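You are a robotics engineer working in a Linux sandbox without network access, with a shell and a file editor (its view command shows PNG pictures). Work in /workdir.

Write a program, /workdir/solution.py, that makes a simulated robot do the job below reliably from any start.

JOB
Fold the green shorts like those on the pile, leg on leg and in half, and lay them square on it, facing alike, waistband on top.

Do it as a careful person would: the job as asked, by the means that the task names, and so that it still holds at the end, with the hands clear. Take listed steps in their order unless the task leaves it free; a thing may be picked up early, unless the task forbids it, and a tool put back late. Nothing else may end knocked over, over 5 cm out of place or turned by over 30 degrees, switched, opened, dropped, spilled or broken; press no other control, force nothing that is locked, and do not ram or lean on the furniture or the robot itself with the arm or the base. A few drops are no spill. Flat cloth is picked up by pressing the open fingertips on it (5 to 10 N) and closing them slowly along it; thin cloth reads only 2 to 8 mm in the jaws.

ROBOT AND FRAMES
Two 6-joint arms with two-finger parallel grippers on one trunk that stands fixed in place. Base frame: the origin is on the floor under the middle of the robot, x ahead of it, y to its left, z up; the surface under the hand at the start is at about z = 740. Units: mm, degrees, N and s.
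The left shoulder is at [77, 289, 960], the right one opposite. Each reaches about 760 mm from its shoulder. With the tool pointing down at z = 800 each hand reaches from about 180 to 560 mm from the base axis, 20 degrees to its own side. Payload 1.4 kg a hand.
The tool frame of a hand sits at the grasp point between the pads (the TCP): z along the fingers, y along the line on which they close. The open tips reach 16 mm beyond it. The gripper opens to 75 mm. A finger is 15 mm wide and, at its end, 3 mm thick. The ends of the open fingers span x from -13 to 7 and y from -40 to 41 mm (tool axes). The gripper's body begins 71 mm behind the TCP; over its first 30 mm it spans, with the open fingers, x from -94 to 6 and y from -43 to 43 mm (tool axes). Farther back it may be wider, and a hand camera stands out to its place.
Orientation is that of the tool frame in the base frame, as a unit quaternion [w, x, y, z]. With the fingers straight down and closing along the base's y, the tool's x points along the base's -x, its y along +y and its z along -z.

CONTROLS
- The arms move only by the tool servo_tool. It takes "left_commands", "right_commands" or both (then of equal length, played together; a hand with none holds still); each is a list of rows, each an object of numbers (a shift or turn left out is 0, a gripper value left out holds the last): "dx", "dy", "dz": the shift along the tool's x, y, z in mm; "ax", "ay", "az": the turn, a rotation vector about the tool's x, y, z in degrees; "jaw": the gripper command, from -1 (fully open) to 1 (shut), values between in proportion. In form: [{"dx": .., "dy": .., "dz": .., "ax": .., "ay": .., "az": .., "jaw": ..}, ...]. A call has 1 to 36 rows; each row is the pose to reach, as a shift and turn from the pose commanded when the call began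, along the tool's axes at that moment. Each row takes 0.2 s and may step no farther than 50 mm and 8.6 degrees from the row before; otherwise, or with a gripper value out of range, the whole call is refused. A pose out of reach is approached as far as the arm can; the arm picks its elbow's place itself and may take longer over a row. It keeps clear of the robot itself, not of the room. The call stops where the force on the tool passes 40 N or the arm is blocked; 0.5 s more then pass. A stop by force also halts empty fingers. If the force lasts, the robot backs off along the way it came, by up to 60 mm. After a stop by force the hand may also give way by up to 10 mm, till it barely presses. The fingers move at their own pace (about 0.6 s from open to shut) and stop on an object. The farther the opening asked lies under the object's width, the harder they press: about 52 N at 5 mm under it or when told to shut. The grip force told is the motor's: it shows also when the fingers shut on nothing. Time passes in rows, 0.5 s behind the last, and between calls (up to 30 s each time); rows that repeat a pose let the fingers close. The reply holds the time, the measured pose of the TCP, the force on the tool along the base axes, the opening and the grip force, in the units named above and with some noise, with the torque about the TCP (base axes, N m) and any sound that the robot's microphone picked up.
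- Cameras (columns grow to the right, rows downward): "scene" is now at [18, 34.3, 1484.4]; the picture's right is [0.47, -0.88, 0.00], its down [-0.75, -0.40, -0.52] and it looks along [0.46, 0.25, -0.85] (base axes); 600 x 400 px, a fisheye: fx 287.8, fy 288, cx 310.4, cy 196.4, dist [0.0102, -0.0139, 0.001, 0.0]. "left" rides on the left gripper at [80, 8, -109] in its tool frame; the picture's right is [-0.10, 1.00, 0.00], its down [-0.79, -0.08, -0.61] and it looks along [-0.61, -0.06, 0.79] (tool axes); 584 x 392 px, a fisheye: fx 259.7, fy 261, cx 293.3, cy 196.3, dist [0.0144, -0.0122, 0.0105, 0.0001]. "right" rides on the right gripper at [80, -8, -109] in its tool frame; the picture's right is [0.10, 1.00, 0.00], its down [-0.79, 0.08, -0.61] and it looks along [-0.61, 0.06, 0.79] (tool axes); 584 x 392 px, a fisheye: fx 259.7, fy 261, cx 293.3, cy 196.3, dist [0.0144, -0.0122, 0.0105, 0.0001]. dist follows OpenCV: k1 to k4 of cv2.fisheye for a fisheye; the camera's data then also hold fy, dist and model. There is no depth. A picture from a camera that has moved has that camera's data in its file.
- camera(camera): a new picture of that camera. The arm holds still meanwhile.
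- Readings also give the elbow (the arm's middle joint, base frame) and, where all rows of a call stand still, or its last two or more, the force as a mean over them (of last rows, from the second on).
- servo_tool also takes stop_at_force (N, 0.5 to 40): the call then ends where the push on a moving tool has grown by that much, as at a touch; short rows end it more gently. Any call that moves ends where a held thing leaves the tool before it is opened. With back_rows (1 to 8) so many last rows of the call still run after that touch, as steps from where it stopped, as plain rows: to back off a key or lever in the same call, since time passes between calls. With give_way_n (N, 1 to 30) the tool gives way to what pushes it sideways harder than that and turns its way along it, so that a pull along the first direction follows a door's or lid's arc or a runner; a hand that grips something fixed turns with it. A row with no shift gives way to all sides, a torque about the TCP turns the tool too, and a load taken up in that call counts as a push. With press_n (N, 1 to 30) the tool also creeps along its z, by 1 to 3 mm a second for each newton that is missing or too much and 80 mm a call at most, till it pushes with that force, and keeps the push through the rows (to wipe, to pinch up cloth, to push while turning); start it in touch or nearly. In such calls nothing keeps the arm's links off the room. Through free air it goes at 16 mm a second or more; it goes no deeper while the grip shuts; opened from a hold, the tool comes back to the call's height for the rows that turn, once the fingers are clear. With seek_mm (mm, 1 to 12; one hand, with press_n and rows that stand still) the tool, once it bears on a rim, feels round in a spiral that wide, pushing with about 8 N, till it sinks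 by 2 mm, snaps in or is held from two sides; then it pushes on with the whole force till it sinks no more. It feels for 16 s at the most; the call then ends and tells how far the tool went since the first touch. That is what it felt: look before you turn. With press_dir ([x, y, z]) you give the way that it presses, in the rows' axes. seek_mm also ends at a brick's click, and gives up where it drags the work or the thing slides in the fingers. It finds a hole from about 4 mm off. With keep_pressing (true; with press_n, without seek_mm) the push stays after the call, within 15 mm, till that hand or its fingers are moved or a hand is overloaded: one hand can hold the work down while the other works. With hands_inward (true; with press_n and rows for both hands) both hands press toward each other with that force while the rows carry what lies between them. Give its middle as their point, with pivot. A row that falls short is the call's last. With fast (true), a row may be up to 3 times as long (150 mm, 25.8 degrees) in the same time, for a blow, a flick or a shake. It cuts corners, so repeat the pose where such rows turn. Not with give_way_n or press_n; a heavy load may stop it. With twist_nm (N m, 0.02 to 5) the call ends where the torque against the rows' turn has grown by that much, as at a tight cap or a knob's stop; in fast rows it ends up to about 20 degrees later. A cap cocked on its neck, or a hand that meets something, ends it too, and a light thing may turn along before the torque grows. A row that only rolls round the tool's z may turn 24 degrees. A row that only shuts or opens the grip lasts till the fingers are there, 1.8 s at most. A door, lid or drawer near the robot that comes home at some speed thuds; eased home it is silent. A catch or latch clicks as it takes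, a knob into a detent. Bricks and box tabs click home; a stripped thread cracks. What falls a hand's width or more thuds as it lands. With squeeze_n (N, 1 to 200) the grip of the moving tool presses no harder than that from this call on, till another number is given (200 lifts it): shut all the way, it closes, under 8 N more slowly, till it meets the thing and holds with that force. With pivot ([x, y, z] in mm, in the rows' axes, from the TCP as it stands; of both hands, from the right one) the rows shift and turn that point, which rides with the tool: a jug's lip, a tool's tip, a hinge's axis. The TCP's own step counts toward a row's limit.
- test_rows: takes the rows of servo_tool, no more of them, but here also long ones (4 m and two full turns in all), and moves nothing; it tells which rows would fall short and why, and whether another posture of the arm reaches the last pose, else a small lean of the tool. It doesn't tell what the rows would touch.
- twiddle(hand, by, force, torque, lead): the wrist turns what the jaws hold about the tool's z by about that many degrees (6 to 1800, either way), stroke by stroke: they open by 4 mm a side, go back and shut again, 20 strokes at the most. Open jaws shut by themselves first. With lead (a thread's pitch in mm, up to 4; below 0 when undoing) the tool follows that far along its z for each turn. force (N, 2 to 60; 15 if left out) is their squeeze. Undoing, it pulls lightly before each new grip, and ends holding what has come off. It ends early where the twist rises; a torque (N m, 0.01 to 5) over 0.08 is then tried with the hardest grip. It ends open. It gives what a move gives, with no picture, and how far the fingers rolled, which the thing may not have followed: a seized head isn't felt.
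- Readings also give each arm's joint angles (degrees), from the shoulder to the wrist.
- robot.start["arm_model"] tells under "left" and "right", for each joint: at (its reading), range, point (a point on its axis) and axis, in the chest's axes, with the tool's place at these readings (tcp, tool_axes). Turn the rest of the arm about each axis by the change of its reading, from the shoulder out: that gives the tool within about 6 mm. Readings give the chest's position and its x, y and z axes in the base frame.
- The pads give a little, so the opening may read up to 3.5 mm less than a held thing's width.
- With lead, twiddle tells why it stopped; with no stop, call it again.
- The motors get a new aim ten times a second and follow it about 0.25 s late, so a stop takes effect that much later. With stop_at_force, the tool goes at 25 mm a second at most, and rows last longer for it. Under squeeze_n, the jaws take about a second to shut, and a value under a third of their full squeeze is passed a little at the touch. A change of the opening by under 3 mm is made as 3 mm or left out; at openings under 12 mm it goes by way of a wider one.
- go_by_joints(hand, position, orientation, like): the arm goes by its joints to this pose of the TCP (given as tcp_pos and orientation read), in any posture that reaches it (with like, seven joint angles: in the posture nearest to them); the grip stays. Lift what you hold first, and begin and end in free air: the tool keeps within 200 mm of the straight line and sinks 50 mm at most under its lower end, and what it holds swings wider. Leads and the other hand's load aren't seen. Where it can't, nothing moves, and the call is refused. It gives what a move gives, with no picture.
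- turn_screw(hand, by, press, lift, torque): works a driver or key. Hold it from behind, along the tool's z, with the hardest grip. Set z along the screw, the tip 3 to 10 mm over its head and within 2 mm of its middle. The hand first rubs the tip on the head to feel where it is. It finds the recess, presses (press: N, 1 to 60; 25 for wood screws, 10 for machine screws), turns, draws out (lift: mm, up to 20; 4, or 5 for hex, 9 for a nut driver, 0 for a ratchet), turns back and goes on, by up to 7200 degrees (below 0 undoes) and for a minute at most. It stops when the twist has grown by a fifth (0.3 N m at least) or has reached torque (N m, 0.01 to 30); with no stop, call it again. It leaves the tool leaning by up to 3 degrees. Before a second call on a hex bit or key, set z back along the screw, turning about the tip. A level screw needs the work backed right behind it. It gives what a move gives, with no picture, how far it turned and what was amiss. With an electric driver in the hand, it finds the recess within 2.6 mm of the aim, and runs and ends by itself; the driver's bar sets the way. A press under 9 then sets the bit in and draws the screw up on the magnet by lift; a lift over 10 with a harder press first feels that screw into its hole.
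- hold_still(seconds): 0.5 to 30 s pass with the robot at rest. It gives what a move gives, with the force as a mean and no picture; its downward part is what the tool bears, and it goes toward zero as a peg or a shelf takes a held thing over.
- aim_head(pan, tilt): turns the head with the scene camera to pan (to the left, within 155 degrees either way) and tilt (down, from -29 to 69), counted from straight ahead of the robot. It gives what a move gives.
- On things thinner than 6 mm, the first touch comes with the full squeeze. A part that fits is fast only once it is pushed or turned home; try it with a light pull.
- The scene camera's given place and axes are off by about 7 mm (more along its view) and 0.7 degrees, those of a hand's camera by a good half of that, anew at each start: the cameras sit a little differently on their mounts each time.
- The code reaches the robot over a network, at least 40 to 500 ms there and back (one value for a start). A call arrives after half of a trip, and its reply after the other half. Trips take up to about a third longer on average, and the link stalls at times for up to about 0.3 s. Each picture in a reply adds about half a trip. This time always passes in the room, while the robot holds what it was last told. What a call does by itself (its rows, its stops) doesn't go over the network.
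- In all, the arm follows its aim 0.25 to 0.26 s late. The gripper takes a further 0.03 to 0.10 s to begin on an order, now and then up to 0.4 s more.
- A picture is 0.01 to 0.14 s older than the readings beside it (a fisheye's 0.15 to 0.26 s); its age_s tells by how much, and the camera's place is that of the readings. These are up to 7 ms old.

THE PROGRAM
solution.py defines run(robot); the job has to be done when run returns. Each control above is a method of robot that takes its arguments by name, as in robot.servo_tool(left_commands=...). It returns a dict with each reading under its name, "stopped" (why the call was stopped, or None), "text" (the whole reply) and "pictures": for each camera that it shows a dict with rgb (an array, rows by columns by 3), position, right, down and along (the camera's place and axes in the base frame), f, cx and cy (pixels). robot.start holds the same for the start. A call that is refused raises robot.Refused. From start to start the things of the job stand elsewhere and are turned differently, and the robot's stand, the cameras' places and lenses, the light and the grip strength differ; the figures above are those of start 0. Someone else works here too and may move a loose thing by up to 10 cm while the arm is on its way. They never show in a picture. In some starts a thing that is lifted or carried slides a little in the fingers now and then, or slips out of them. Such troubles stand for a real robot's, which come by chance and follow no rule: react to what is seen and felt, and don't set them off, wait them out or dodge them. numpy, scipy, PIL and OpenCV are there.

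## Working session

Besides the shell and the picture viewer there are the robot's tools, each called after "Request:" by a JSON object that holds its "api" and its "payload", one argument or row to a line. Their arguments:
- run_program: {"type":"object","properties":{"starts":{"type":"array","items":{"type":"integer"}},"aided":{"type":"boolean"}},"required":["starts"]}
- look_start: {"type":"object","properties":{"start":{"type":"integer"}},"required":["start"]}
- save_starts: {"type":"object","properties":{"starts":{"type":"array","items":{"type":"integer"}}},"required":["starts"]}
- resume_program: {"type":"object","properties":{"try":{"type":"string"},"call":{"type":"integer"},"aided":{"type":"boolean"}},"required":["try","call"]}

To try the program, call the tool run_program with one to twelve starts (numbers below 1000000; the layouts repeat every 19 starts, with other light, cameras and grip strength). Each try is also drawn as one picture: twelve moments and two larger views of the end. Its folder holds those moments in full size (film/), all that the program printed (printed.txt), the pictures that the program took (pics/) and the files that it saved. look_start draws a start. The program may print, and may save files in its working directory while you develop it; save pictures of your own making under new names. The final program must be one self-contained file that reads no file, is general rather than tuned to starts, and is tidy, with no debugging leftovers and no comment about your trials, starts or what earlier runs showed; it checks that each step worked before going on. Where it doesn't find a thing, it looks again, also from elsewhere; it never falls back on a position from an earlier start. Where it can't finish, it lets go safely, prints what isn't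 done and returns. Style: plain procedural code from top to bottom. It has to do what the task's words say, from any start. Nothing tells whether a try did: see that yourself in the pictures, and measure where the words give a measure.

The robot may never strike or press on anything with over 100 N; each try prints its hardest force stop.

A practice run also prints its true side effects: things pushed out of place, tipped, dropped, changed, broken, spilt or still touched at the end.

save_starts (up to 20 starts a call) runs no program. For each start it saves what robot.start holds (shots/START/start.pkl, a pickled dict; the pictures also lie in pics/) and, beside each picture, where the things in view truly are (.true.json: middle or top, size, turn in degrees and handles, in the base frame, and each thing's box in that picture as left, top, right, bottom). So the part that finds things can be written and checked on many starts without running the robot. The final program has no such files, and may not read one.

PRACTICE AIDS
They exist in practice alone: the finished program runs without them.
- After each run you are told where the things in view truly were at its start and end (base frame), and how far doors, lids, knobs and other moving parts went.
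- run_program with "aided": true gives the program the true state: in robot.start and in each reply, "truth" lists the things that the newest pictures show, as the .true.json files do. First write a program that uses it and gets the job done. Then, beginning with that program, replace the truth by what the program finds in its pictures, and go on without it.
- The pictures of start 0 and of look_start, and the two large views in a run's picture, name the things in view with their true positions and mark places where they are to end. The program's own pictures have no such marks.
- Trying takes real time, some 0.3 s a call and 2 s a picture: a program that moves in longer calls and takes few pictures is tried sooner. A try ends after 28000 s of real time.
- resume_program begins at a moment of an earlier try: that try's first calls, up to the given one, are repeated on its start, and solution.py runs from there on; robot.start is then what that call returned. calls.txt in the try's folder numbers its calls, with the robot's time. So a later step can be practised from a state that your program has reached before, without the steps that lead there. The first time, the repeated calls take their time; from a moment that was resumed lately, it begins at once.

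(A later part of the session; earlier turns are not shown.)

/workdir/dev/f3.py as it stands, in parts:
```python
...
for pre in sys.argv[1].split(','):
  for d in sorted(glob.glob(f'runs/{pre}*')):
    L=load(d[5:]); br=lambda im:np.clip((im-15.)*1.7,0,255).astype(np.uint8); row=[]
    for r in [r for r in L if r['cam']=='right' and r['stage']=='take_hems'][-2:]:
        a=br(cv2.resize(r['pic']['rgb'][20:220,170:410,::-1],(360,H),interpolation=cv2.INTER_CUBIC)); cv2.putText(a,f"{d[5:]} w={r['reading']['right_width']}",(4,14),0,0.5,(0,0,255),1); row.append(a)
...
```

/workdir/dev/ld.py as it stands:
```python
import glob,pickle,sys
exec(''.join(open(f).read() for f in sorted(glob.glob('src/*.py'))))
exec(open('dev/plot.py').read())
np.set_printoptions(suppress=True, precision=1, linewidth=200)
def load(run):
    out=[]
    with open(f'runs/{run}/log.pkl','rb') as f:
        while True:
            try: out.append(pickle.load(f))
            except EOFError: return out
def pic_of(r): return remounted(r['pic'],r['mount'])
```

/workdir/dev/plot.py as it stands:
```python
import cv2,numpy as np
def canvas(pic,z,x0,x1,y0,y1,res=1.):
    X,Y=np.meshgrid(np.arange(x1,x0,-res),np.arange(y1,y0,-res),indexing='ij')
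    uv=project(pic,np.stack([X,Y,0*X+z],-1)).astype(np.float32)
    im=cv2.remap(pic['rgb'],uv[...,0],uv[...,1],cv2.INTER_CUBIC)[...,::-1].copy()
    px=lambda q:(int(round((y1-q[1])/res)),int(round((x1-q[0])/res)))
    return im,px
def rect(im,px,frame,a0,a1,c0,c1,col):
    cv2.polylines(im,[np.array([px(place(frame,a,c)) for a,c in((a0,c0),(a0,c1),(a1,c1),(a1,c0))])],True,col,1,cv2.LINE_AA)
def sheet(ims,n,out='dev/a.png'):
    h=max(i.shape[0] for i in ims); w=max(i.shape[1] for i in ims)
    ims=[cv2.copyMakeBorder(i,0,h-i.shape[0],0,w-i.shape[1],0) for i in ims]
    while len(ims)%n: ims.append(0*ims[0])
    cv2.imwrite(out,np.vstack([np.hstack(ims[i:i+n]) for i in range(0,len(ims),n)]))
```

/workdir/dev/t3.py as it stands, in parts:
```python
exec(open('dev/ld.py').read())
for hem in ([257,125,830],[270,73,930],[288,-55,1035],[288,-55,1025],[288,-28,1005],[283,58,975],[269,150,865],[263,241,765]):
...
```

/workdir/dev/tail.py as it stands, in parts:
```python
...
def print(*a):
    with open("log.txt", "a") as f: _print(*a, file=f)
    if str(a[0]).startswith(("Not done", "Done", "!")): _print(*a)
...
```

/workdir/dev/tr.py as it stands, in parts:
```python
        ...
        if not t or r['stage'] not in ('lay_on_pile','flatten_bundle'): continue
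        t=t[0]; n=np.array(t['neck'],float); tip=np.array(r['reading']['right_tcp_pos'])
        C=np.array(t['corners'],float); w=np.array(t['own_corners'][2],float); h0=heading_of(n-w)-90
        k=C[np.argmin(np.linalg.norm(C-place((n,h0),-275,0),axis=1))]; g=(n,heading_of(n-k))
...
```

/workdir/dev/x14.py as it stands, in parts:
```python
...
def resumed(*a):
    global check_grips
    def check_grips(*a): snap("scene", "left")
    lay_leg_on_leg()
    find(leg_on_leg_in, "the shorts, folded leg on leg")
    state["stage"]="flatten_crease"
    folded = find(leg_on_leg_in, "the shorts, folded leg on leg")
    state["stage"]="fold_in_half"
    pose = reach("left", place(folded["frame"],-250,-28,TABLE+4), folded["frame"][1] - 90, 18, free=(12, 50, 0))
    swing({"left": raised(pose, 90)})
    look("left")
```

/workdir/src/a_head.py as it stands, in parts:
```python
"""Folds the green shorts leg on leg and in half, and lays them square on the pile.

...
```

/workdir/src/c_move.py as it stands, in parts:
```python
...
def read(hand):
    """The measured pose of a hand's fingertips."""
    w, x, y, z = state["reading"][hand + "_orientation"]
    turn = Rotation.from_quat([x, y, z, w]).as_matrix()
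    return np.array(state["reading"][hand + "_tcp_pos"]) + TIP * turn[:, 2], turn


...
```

View /workdir/dev/a.png

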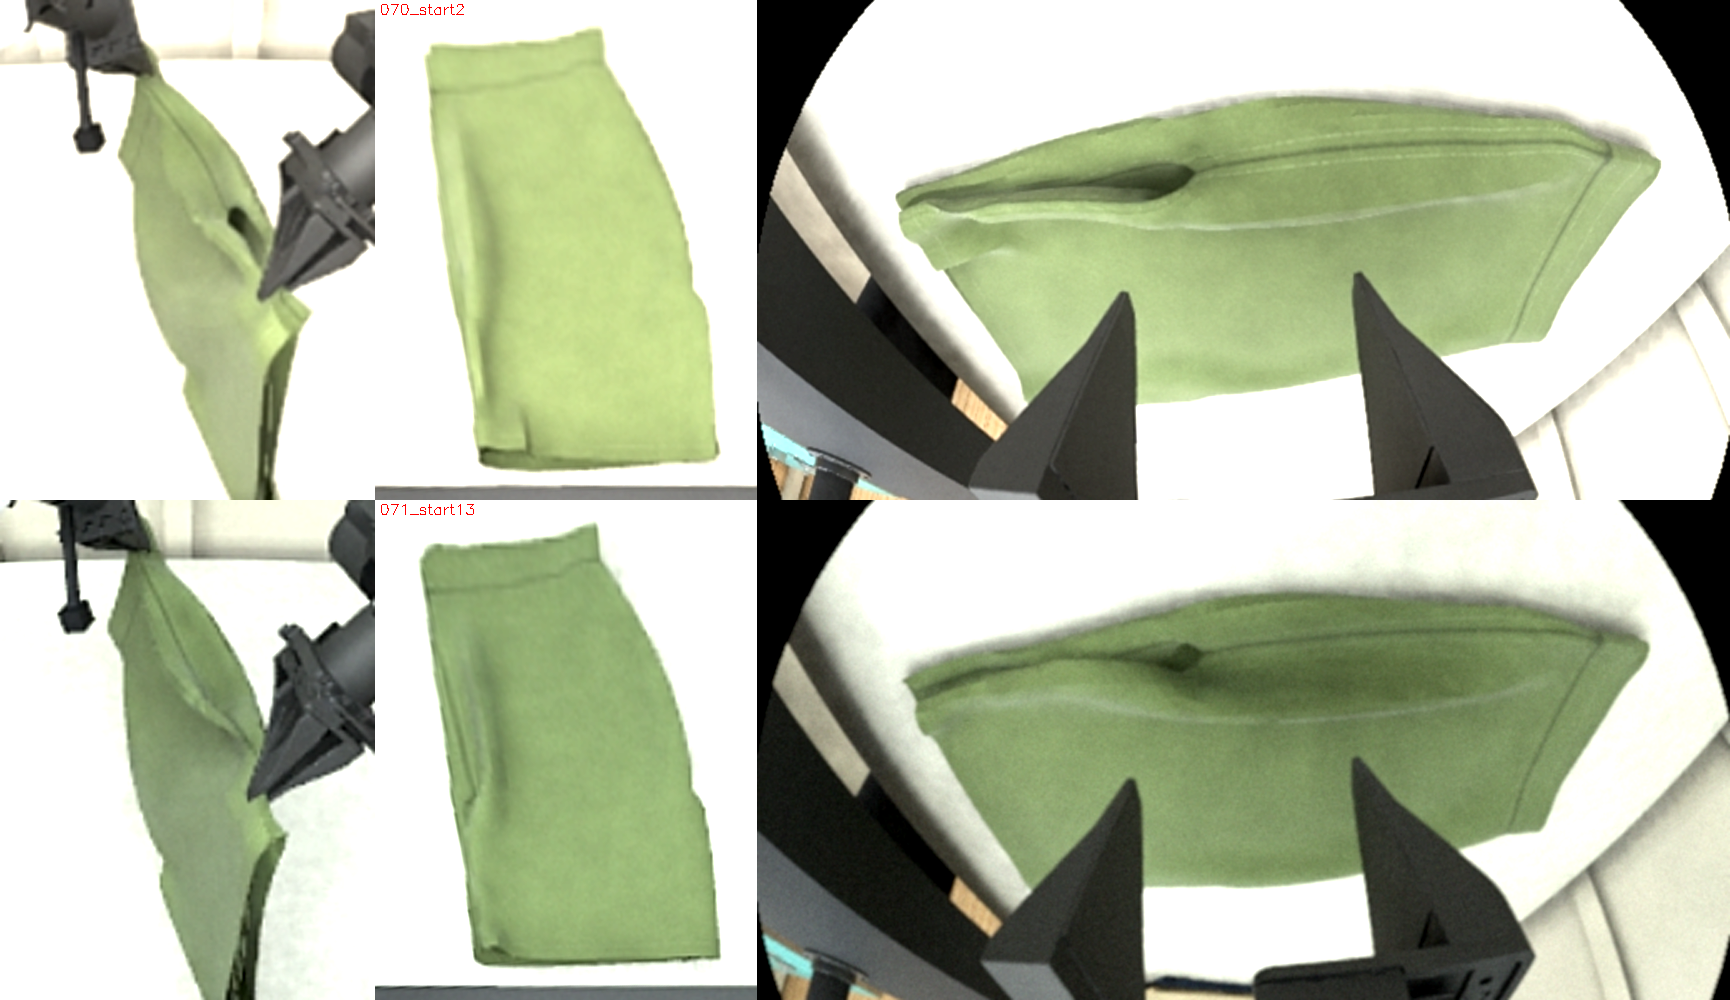

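```bash
cd /workdir && cat > dev/pre.py <<'EOF'
exec(open('dev/ld.py').read())
ims=[]
for pre in sys.argv[1].split(','):
  for d in sorted(glob.glob(f'runs/{pre}*')):
    L=load(d[5:]); r=[r for r in L if r['cam']=='left' and r['stage']=='take_hems'][-1]
    t=[t for t in r['truth'] if t['name']=='green shorts'][0]; C=np.array(t['own_corners']); F=[q for q in L if q['stage'] in('flatten_crease','lay_leg_on_leg') and q['cam']=='scene']
    w,x,y,z=r['reading']['right_orientation']; tip=np.array(r['reading']['right_tcp_pos'])+16*Rotation.from_quat([x,y,z,w]).as_matrix()[:,2]
    print(d[5:],'hem w',np.linalg.norm(C[0]-C[1]).round(),'len',np.linalg.norm((C[0]+C[1])/2-t['neck']).round(),'grip-neck',np.linalg.norm((tip-t['neck'])[:2]).round(),'top',t['top_z'],'tip',tip.round(),C[:2].round().tolist())
    im=np.clip((cv2.resize(r['pic']['rgb'][:260,100:484,::-1],(475,322),interpolation=cv2.INTER_CUBIC)-15.)*1.9,0,255).astype(np.uint8); cv2.putText(im,d[5:],(4,14),0,0.5,(0,0,255),1); ims.append(im)
sheet(ims,4)
EOF
python3 dev/pre.py 052_start2,052_start13,043_start2,043_start13,069,052_start1,043_start8 2>&1 | uniq
```

```text
052_start2 hem w 465.0 len 513.0 grip-neck 422.0 top 798.0 tip [261. -13. 779.] [[133.0, 203.0, 746.0], [209.0, -256.0, 749.0]]
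052_start13 hem w 463.0 len 513.0 grip-neck 418.0 top 791.0 tip [258. 126. 774.] [[152.0, 356.0, 750.0], [173.0, -106.0, 743.0]]
043_start2 hem w 480.0 len 512.0 grip-neck 426.0 top 799.0 tip [258.  -6. 778.] [[136.0, 207.0, 744.0], [214.0, -267.0, 749.0]]
043_start13 hem w 484.0 len 510.0 grip-neck 428.0 top 793.0 tip [258. 131. 775.] [[165.0, 363.0, 751.0], [188.0, -120.0, 743.0]]
069_start13 hem w 483.0 len 509.0 grip-neck 427.0 top 793.0 tip [258. 133. 774.] [[164.0, 365.0, 751.0], [189.0, -117.0, 743.0]]
069_start3 hem w 483.0 len 514.0 grip-neck 430.0 top 800.0 tip [259. 136. 773.] [[214.0, 379.0, 743.0], [136.0, -98.0, 742.0]]
069_start4 hem w 484.0 len 512.0 grip-neck 431.0 top 791.0 tip [260.  59. 777.] [[172.0, 284.0, 744.0], [186.0, -200.0, 743.0]]
069_start6 hem w 481.0 len 513.0 grip-neck 426.0 top 792.0 tip [258.  50. 776.] [[158.0, 282.0, 743.0], [186.0, -198.0, 751.0]]
069_start7 hem w 484.0 len 515.0 grip-neck 425.0 top 799.0 tip [258.  53. 775.] [[142.0, 284.0, 740.0], [194.0, -197.0, 742.0]]
069_start8 hem w 490.0 len 513.0 grip-neck 437.0 top 795.0 tip [261. 161. 774.] [[195.0, 396.0, 743.0], [174.0, -94.0, 742.0]]
052_start1 hem w 486.0 len 513.0 grip-neck 433.0 top 793.0 tip [258.  48. 777.] [[171.0, 283.0, 743.0], [184.0, -203.0, 743.0]]
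052_start13 hem w 463.0 len 513.0 grip-neck 418.0 top 791.0 tip [258. 126. 774.] [[152.0, 356.0, 750.0], [173.0, -106.0, 743.0]]
043_start8 hem w 490.0 len 512.0 grip-neck 432.0 top 795.0 tip [264. 161. 774.] [[193.0, 396.0, 743.0], [173.0, -94.0, 743.0]]
```

View /workdir/dev/a.png

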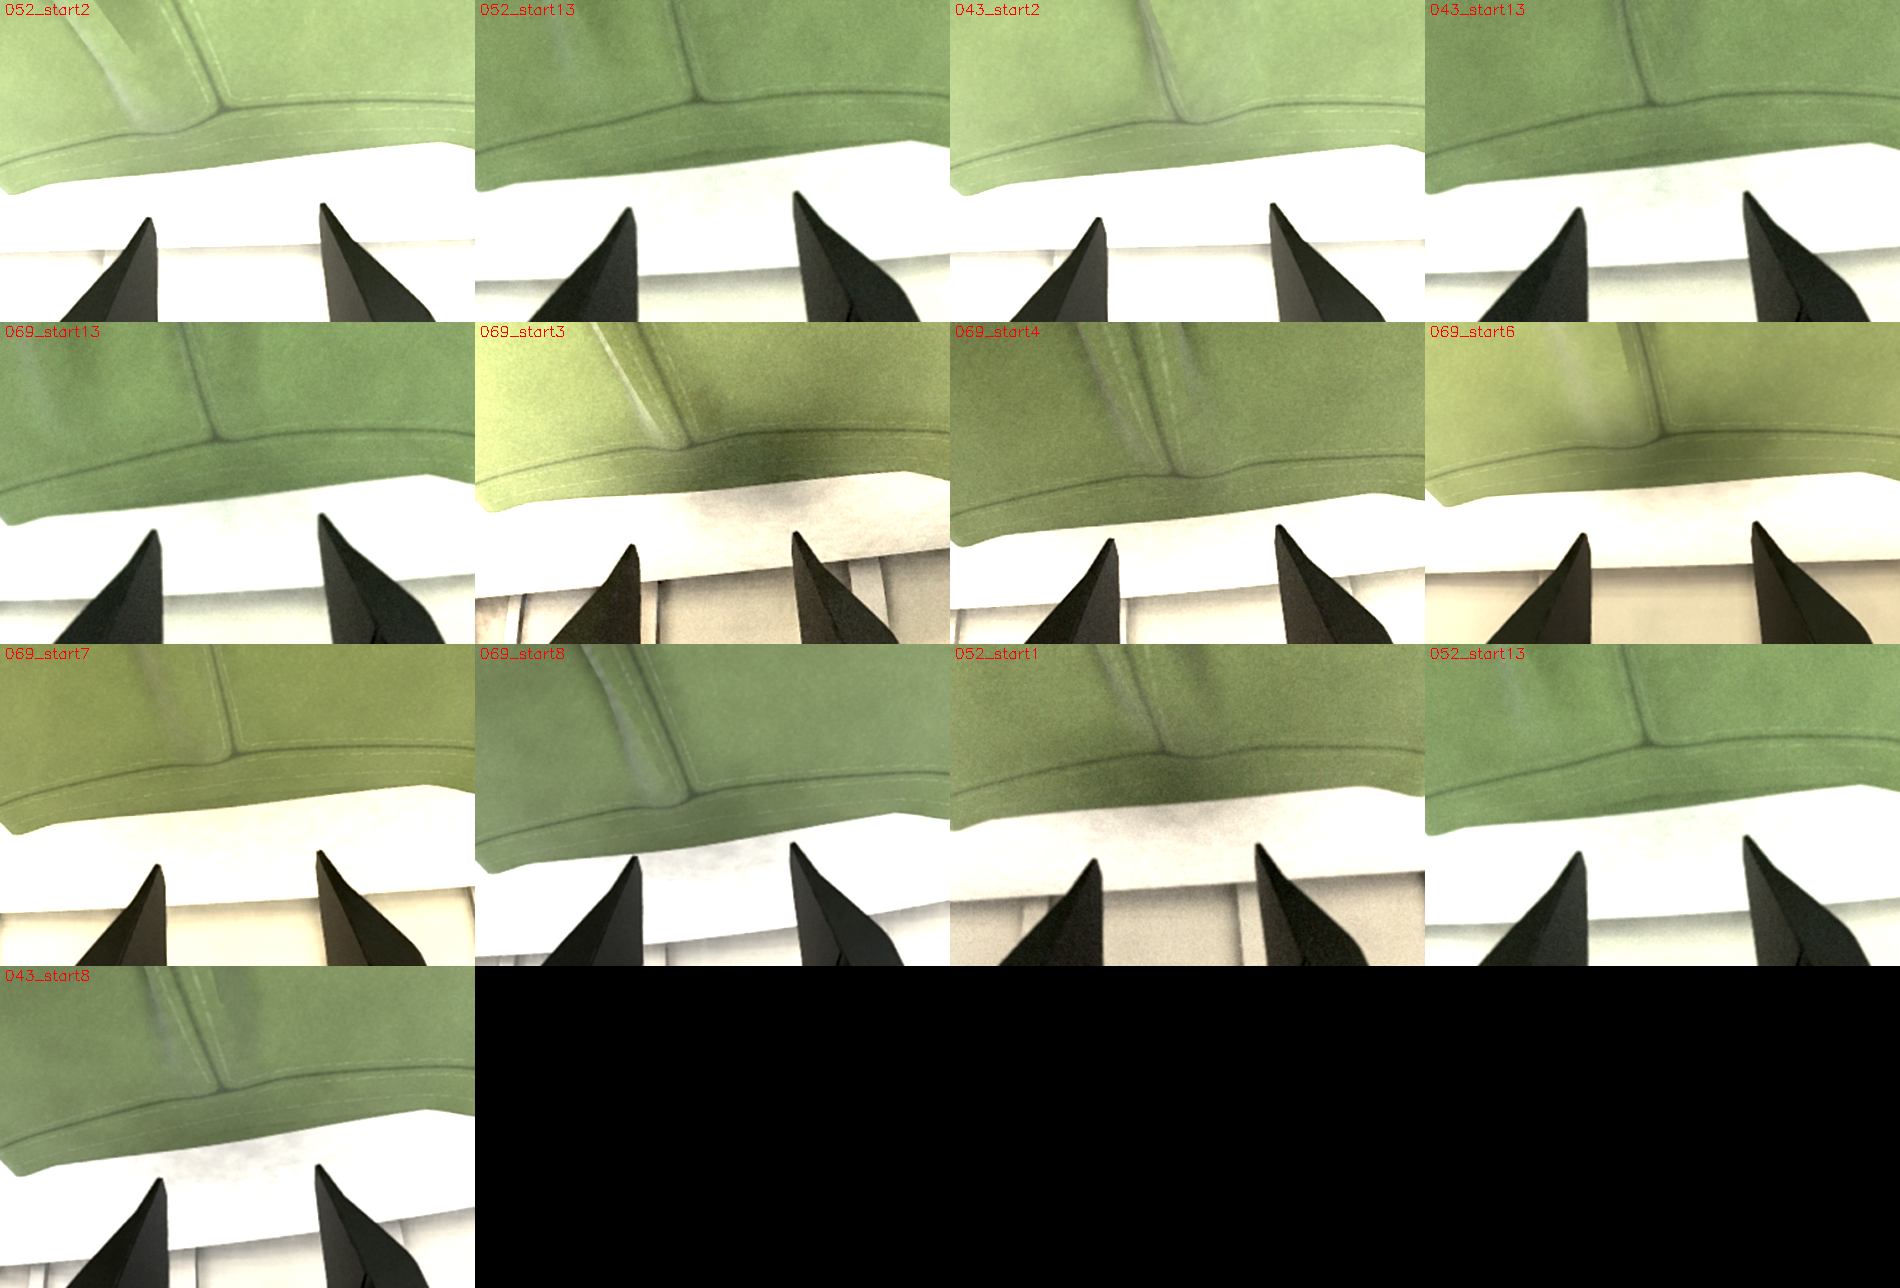

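```bash
cd /workdir && cat src/a_head.py src/c_move.py
```

```text
"""Folds the green shorts leg on leg and in half, and lays them square on the pile.

Lengths are in mm and angles in degrees, in the base frame. A garment's own frame has
"along" toward its waistband and "across" to the left of that.
"""
import cv2
import numpy as np
from scipy.ndimage import gaussian_filter1d, map_coordinates
from scipy.optimize import least_squares
from scipy.spatial import cKDTree
from scipy.spatial.transform import Rotation

HANDS = ("left", "right")
UP = np.array([0., 0., 1.])
DOWN = np.diag([-1., 1., -1.])
TABLE = 740.
PIECE = 16.                                     # thickness of a folded garment
TIP = 16.                                       # from the grasp point to the fingertips
PLATE = {"front": 154., "back": -70., "side": 401., "top": 900.}   # the robot's own base plate
FOOT = {"left": np.array([60., 300., 960.]), "right": np.array([60., -300., 960.])}
JOINT_RANGE = np.array([[-140, 165], [-80, 112], [36, 168], [-82, 82], [20, 160], [-112, 112]], float)
JOINT_STIFFNESS = np.array([80, 80, 80, 10, 10, 10]) * 1000.       # N mm per radian
HEM_GRIP, WAIST_GRIP = 52., 55.                 # how far inside the hem and the waist the centre line is pinched
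TOP_LEG_LEAD = 4.                               # the upper leg lands farther out; the pinch is set toward it by this much
HEM_X = 255.                                    # the nearest place for the hand that holds the hems
LEFT_REACH = 618.                               # how far from its foot the left hand can press
TOW_DIAGONAL, TOW_ARM = -128., 200.             # a towed bundle trails its corner at this angle and distance
DRAPE_TURN = 2.                                 # across the pile's edge it seems turned by this much
LEG_SPRING = 0.17                               # slant of the fold that lets the drawn-in legs hang as they were cut

state = {}


class Failed(Exception):
    """A step that could not be done."""


def unit(heading):
    return np.array([np.cos(np.radians(heading)), np.sin(np.radians(heading)), 0.])


def heading_of(v):
    return np.degrees(np.arctan2(v[1], v[0]))


def place(frame, along, across, z=TABLE):
    """The point with these coordinates in a frame (origin, heading), at height z."""
    origin, heading = frame
    return np.append((origin + along * unit(heading) + across * unit(heading + 90))[:2], z)


def own(frame, points):
    """The coordinates (along, across) of points in a frame (origin, heading)."""
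    origin, heading = frame
    return (points - origin) @ unit(heading), (points - origin) @ unit(heading + 90)


# ---------------------------------------------------------------- arms

def tool(yaw, lean=0., side=0.):
    """Fingers down and closing across the heading yaw, tipped toward it by lean and to its left by side."""
    angles = np.stack(np.broadcast_arrays(yaw, -np.asarray(lean), side), -1)
    return Rotation.from_euler("ZYX", angles, degrees=True).as_matrix() @ DOWN


def arm(hand, tips, turns):
    """For each pose of the fingertips: joint angles (nan out of reach), points on the joints' axes, and the axes."""
    x, z = turns[..., 0], turns[..., 2]
    wrist = tips - (166.3 + TIP) * z - 44 * x
    azimuth = np.arctan2(*(wrist - FOOT[hand]).T[1::-1])
    out = np.stack([np.cos(azimuth), np.sin(azimuth), 0 * azimuth], 1)
    hinge = np.cross(UP, out)
    pitch = np.arctan2((z * out).sum(1), -z[:, 2])
    link = np.sin(pitch)[:, None] * out - np.cos(pitch)[:, None] * UP
    shoulder, knuckle = FOOT[hand] + 20 * out, wrist - 74 * link
    far, high = ((knuckle - shoulder) * out).sum(1), (knuckle - shoulder)[:, 2]
    span, upper, fore = np.hypot(far, high), 264., 252.24
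    with np.errstate(invalid="ignore"):
        q2 = np.pi / 2 - np.arctan2(high, far) - np.arccos((upper ** 2 + span ** 2 - fore ** 2) / (2 * upper * span))
        q3 = np.radians(193.76) - np.arccos((upper ** 2 + fore ** 2 - span ** 2) / (2 * upper * fore))
    elbow = shoulder + upper * (np.sin(q2)[:, None] * out + np.cos(q2)[:, None] * UP)
    swivel = np.cross(hinge, link)
    angles = [azimuth * (-1 if hand == "left" else 1), q2, q3, np.pi - pitch - q2 - q3,
              np.pi / 2 + np.arcsin(np.clip((z * hinge).sum(1), -1, 1)),
              -np.arctan2((x * np.cross(z, swivel)).sum(1), (x * swivel).sum(1))]
    return (np.degrees(np.stack(angles, 1)), np.stack([FOOT[hand] + 0 * out, shoulder, elbow, knuckle, wrist, wrist], 1),
            np.stack([UP + 0 * out, hinge, hinge, hinge, swivel, z], 1))


def reach(hand, tip, yaw, lean=0., side=0., free=(25, 60, 30)):
    """The pose (fingertips, orientation) in reach and clear of the plate and table that is nearest to the one asked."""
    grid = np.stack(np.meshgrid(*[np.linspace(-f, f, 2 * int(f / 2.5) + 1) for f in free]), -1).reshape(-1, 3)
    turns = tool(*(grid + [yaw, lean, side]).T)
    tip = np.asarray(tip, float)
    angles = arm(hand, tip, turns)[0]
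    fault = np.nan_to_num(np.maximum(JOINT_RANGE[:, 0] - angles, angles - JOINT_RANGE[:, 1]), nan=300).clip(0).sum(1)
    for part, room in (((80, 0, -125), 50), ((-44, 0, -116), 70), ((-44, 0, -186), 60)):
        x, y, z = (tip + turns @ np.array(part, float)).T
        outside = np.stack([x - PLATE["front"] + 4, abs(y) - PLATE["side"] - 14, abs(z - PLATE["top"] + 38) - 33], 1)
        fault += (room - np.linalg.norm(outside.clip(0), axis=1)).clip(0) + (TABLE + 38 - z).clip(0)
    return tip, turns[np.argmin(10 * fault + ((grid / np.maximum(free, 1)) ** 2).sum(1))]


def raised(pose, height):
    return pose[0] + height * UP, pose[1]


def pushing(hand, pose, force):
    """The command with which the soft arm pushes down with this force when it rests at the pose."""
    tip, turn = pose
    _, (points,), (axes,) = arm(hand, tip, turn[None])
    give = np.nan_to_num((axes * np.cross(tip - points, -force * UP)).sum(1)) / JOINT_STIFFNESS
    return tip + give @ np.nan_to_num(np.cross(axes, tip - points)), Rotation.from_rotvec(give @ axes).as_matrix() @ turn


def read(hand):
    """The measured pose of a hand's fingertips."""
    w, x, y, z = state["reading"][hand + "_orientation"]
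    turn = Rotation.from_quat([x, y, z, w]).as_matrix()
    return np.array(state["reading"][hand + "_tcp_pos"]) + TIP * turn[:, 2], turn


def holds(hand):
    return 1.5 < state["reading"][hand + "_width"] < 25


def move(ways, step=30., jaw=None, **options):
    """Takes the hands together through their lists of poses. Returns whether they got through."""
    ways = {hand: [state["aim"][hand], *way] for hand, way in ways.items()}
    poses = {hand: [] for hand in ways}
    for legs in zip(*[zip(way, way[1:]) for way in ways.values()]):
        turns = [Rotation.from_matrix(a[1].T @ b[1]).as_rotvec() for a, b in legs]
        count = int(max(1, *[np.ceil(np.linalg.norm(b[0] - a[0]) / step) for a, b in legs],
                        *[np.ceil(np.degrees(np.linalg.norm(turn)) / 8) for turn in turns]))
        for hand, (a, b), turn in zip(ways, legs, turns):
            poses[hand] += [(a[0] + f * (b[0] - a[0]), a[1] @ Rotation.from_rotvec(f * turn).as_matrix())
                            for f in np.arange(1, count + 1) / count]
    while any(poses.values()):
        commands = {}
        for hand in ways:
            tip0, turn0 = state["aim"][hand]
            rows = commands[hand + "_commands"] = []
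            for tip, turn in poses[hand][:36]:
                shift = turn0.T @ (tip - TIP * turn[:, 2] - tip0 + TIP * turn0[:, 2])
                twist = Rotation.from_matrix(turn0.T @ turn).as_rotvec(degrees=True)
                rows.append(dict(zip(("dx", "dy", "dz", "ax", "ay", "az"), map(float, [*shift, *twist]))))
                if jaw is not None:
                    rows[-1]["jaw"] = float(1 - 2 * jaw / 75)
        reply = state["reading"] = state["robot"].servo_tool(**commands, **options)
        if reply["stopped"] or "out of reach" in reply["text"]:
            state["aim"].update({hand: read(hand) for hand in ways})
            return False
        for hand in ways:
            state["aim"][hand], poses[hand] = poses[hand][:36][-1], poses[hand][36:]
    return True


def set_jaws(hands, opening):
    move({hand: [state["aim"][hand]] for hand in hands}, jaw=opening, squeeze_n=45)


def swing(poses, jaw=None):
    """Takes empty hands to these poses, each on an arc round its arm's foot."""
    ways = {}
    for hand, pose in poses.items():
        ends = []
        for tip, turn in (state["aim"][hand], pose):
            azimuth = heading_of(tip - FOOT[hand])
            ends.append((np.array([azimuth, np.linalg.norm((tip - FOOT[hand])[:2]), tip[2]]), tool(azimuth).T @ turn))
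        (start, first), (end, last) = ends
        twist = Rotation.from_matrix(first.T @ last).as_rotvec()
        count = int(abs(end[0] - start[0]) / 12) + 1
        ways[hand] = [(place((FOOT[hand], azimuth), radius, 0, z), tool(azimuth) @ first @ Rotation.from_rotvec(f * twist).as_matrix())
                      for f in np.linspace(0, 1, count + 1)[1:] for azimuth, radius, z in [start + f * (end - start)]]
    count = max(map(len, ways.values()))
    if not move({hand: way + way[-1:] * (count - len(way)) for hand, way in ways.items()}, step=48, jaw=jaw):
        raise Failed("an arm was held up on its way")


def park(*hands):
    """Swings the hands, opened, out of the head camera's view."""
    swing({hand: (np.array([90., s * 590, 1000.]), tool(s * 75.)) for hand, s in zip(HANDS, (1, -1)) if hand in hands}, jaw=75)


def look(camera):
    return remounted(state["robot"].camera(camera=camera)["pictures"][camera], state["mount"][camera])


def calibrate(hand):
    """Finds how the camera of an open hand sits, unless that is known."""
    if not state["mount"][hand].any():
        error = hand_error(look(hand), read(hand))
        state["mount"][hand] = np.zeros(6) if error is None else error


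def press(poses, opening, force=9):
    """Presses open fingertips on the cloth and rolls each hand till both tips bear. Returns the levelled poses."""
    poses = dict(poses)
    move({hand: [(tip + 30 * UP + 12 * unit(heading_of(tip - FOOT[hand]) + 90), turn), (tip + 25 * UP, turn)]
          for hand, (tip, turn) in poses.items()}, step=45, jaw=opening)
    stride, last = dict.fromkeys(poses, 3.), dict.fromkeys(poses, 0.)
    for _ in range(5):
        move({hand: [pushing(hand, pose, force)] for hand, pose in poses.items()}, step=15)
        level = True
        for hand, (tip, turn) in poses.items():
            moment = read(hand)[1][:, 0] @ state["reading"][hand + "_moment"]
            share = np.clip(moment / (max(state["reading"][hand + "_force"][2], 4) * opening / 2000), -1, 1)
            if abs(share) > 0.5 and stride[hand] > 1:
                stride[hand] /= 2 if share * last[hand] < 0 else 1
                poses[hand] = tip, turn @ Rotation.from_euler("x", share * stride[hand], degrees=True).as_matrix()
                level, last[hand] = False, share
        if level:
            break
    return poses


def lift_off(poses):
    move({hand: [pose, raised(pose, 35)] for hand, pose in poses.items()}, step=45)


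def shut(poses):
    """Shuts pressed fingertips slowly and takes the pressure off the table."""
    rows = [{"jaw": float(1 - 2 * width / 75)} for width in np.arange(state["reading"][[*poses][0] + "_width"] - 5, 16, -5)]
    state["reading"] = state["robot"].servo_tool(**{hand + "_commands": rows for hand in poses}, squeeze_n=45)
    set_jaws(poses, 0)
    move({hand: [pose] for hand, pose in poses.items()}, jaw=0, squeeze_n=200)


def pinch(poses, opening, miss_of, within):
    """Pinches up the cloth at the poses; miss_of(hand) tells by how much pressed fingertips miss their spot."""
    for attempt in range(4):
        poses = press(poses, opening)
        misses = {hand: miss_of(hand) for hand in poses}
        if attempt == 3 or max(map(np.linalg.norm, misses.values())) < within:
            break
        lift_off(poses)
        poses = {hand: (tip + misses[hand], turn) for hand, (tip, turn) in poses.items()}
    shut(poses)
    return all(map(holds, poses))


def let_go(sweeps):
    """Opens the hands, which lie on a fold, and draws each out of it along its sweep and up."""
    set_jaws(sweeps, 36)
    aims = {hand: state["aim"][hand] for hand in sweeps}
    move({hand: [(tip + sweeps[hand], turn), (tip + sweeps[hand] + 90 * UP, turn)] for hand, (tip, turn) in aims.items()})


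def pat(hand, spots, yaw):
    """Presses the folds flat at these spots with the fingertips a little apart; leaves out those beyond reach."""
    poses = [reach(hand, spot, yaw, free=(40, 50, 0)) for spot in spots if np.linalg.norm((spot - FOOT[hand])[:2]) < LEFT_REACH]
    if poses:
        swing({hand: raised(poses[0], 70)}, jaw=16)
        move({hand: [way for pose in poses for way in (raised(pose, 45), raised(pose, 15), *[pushing(hand, pose, 13)] * 3, raised(pose, 45))]})
```

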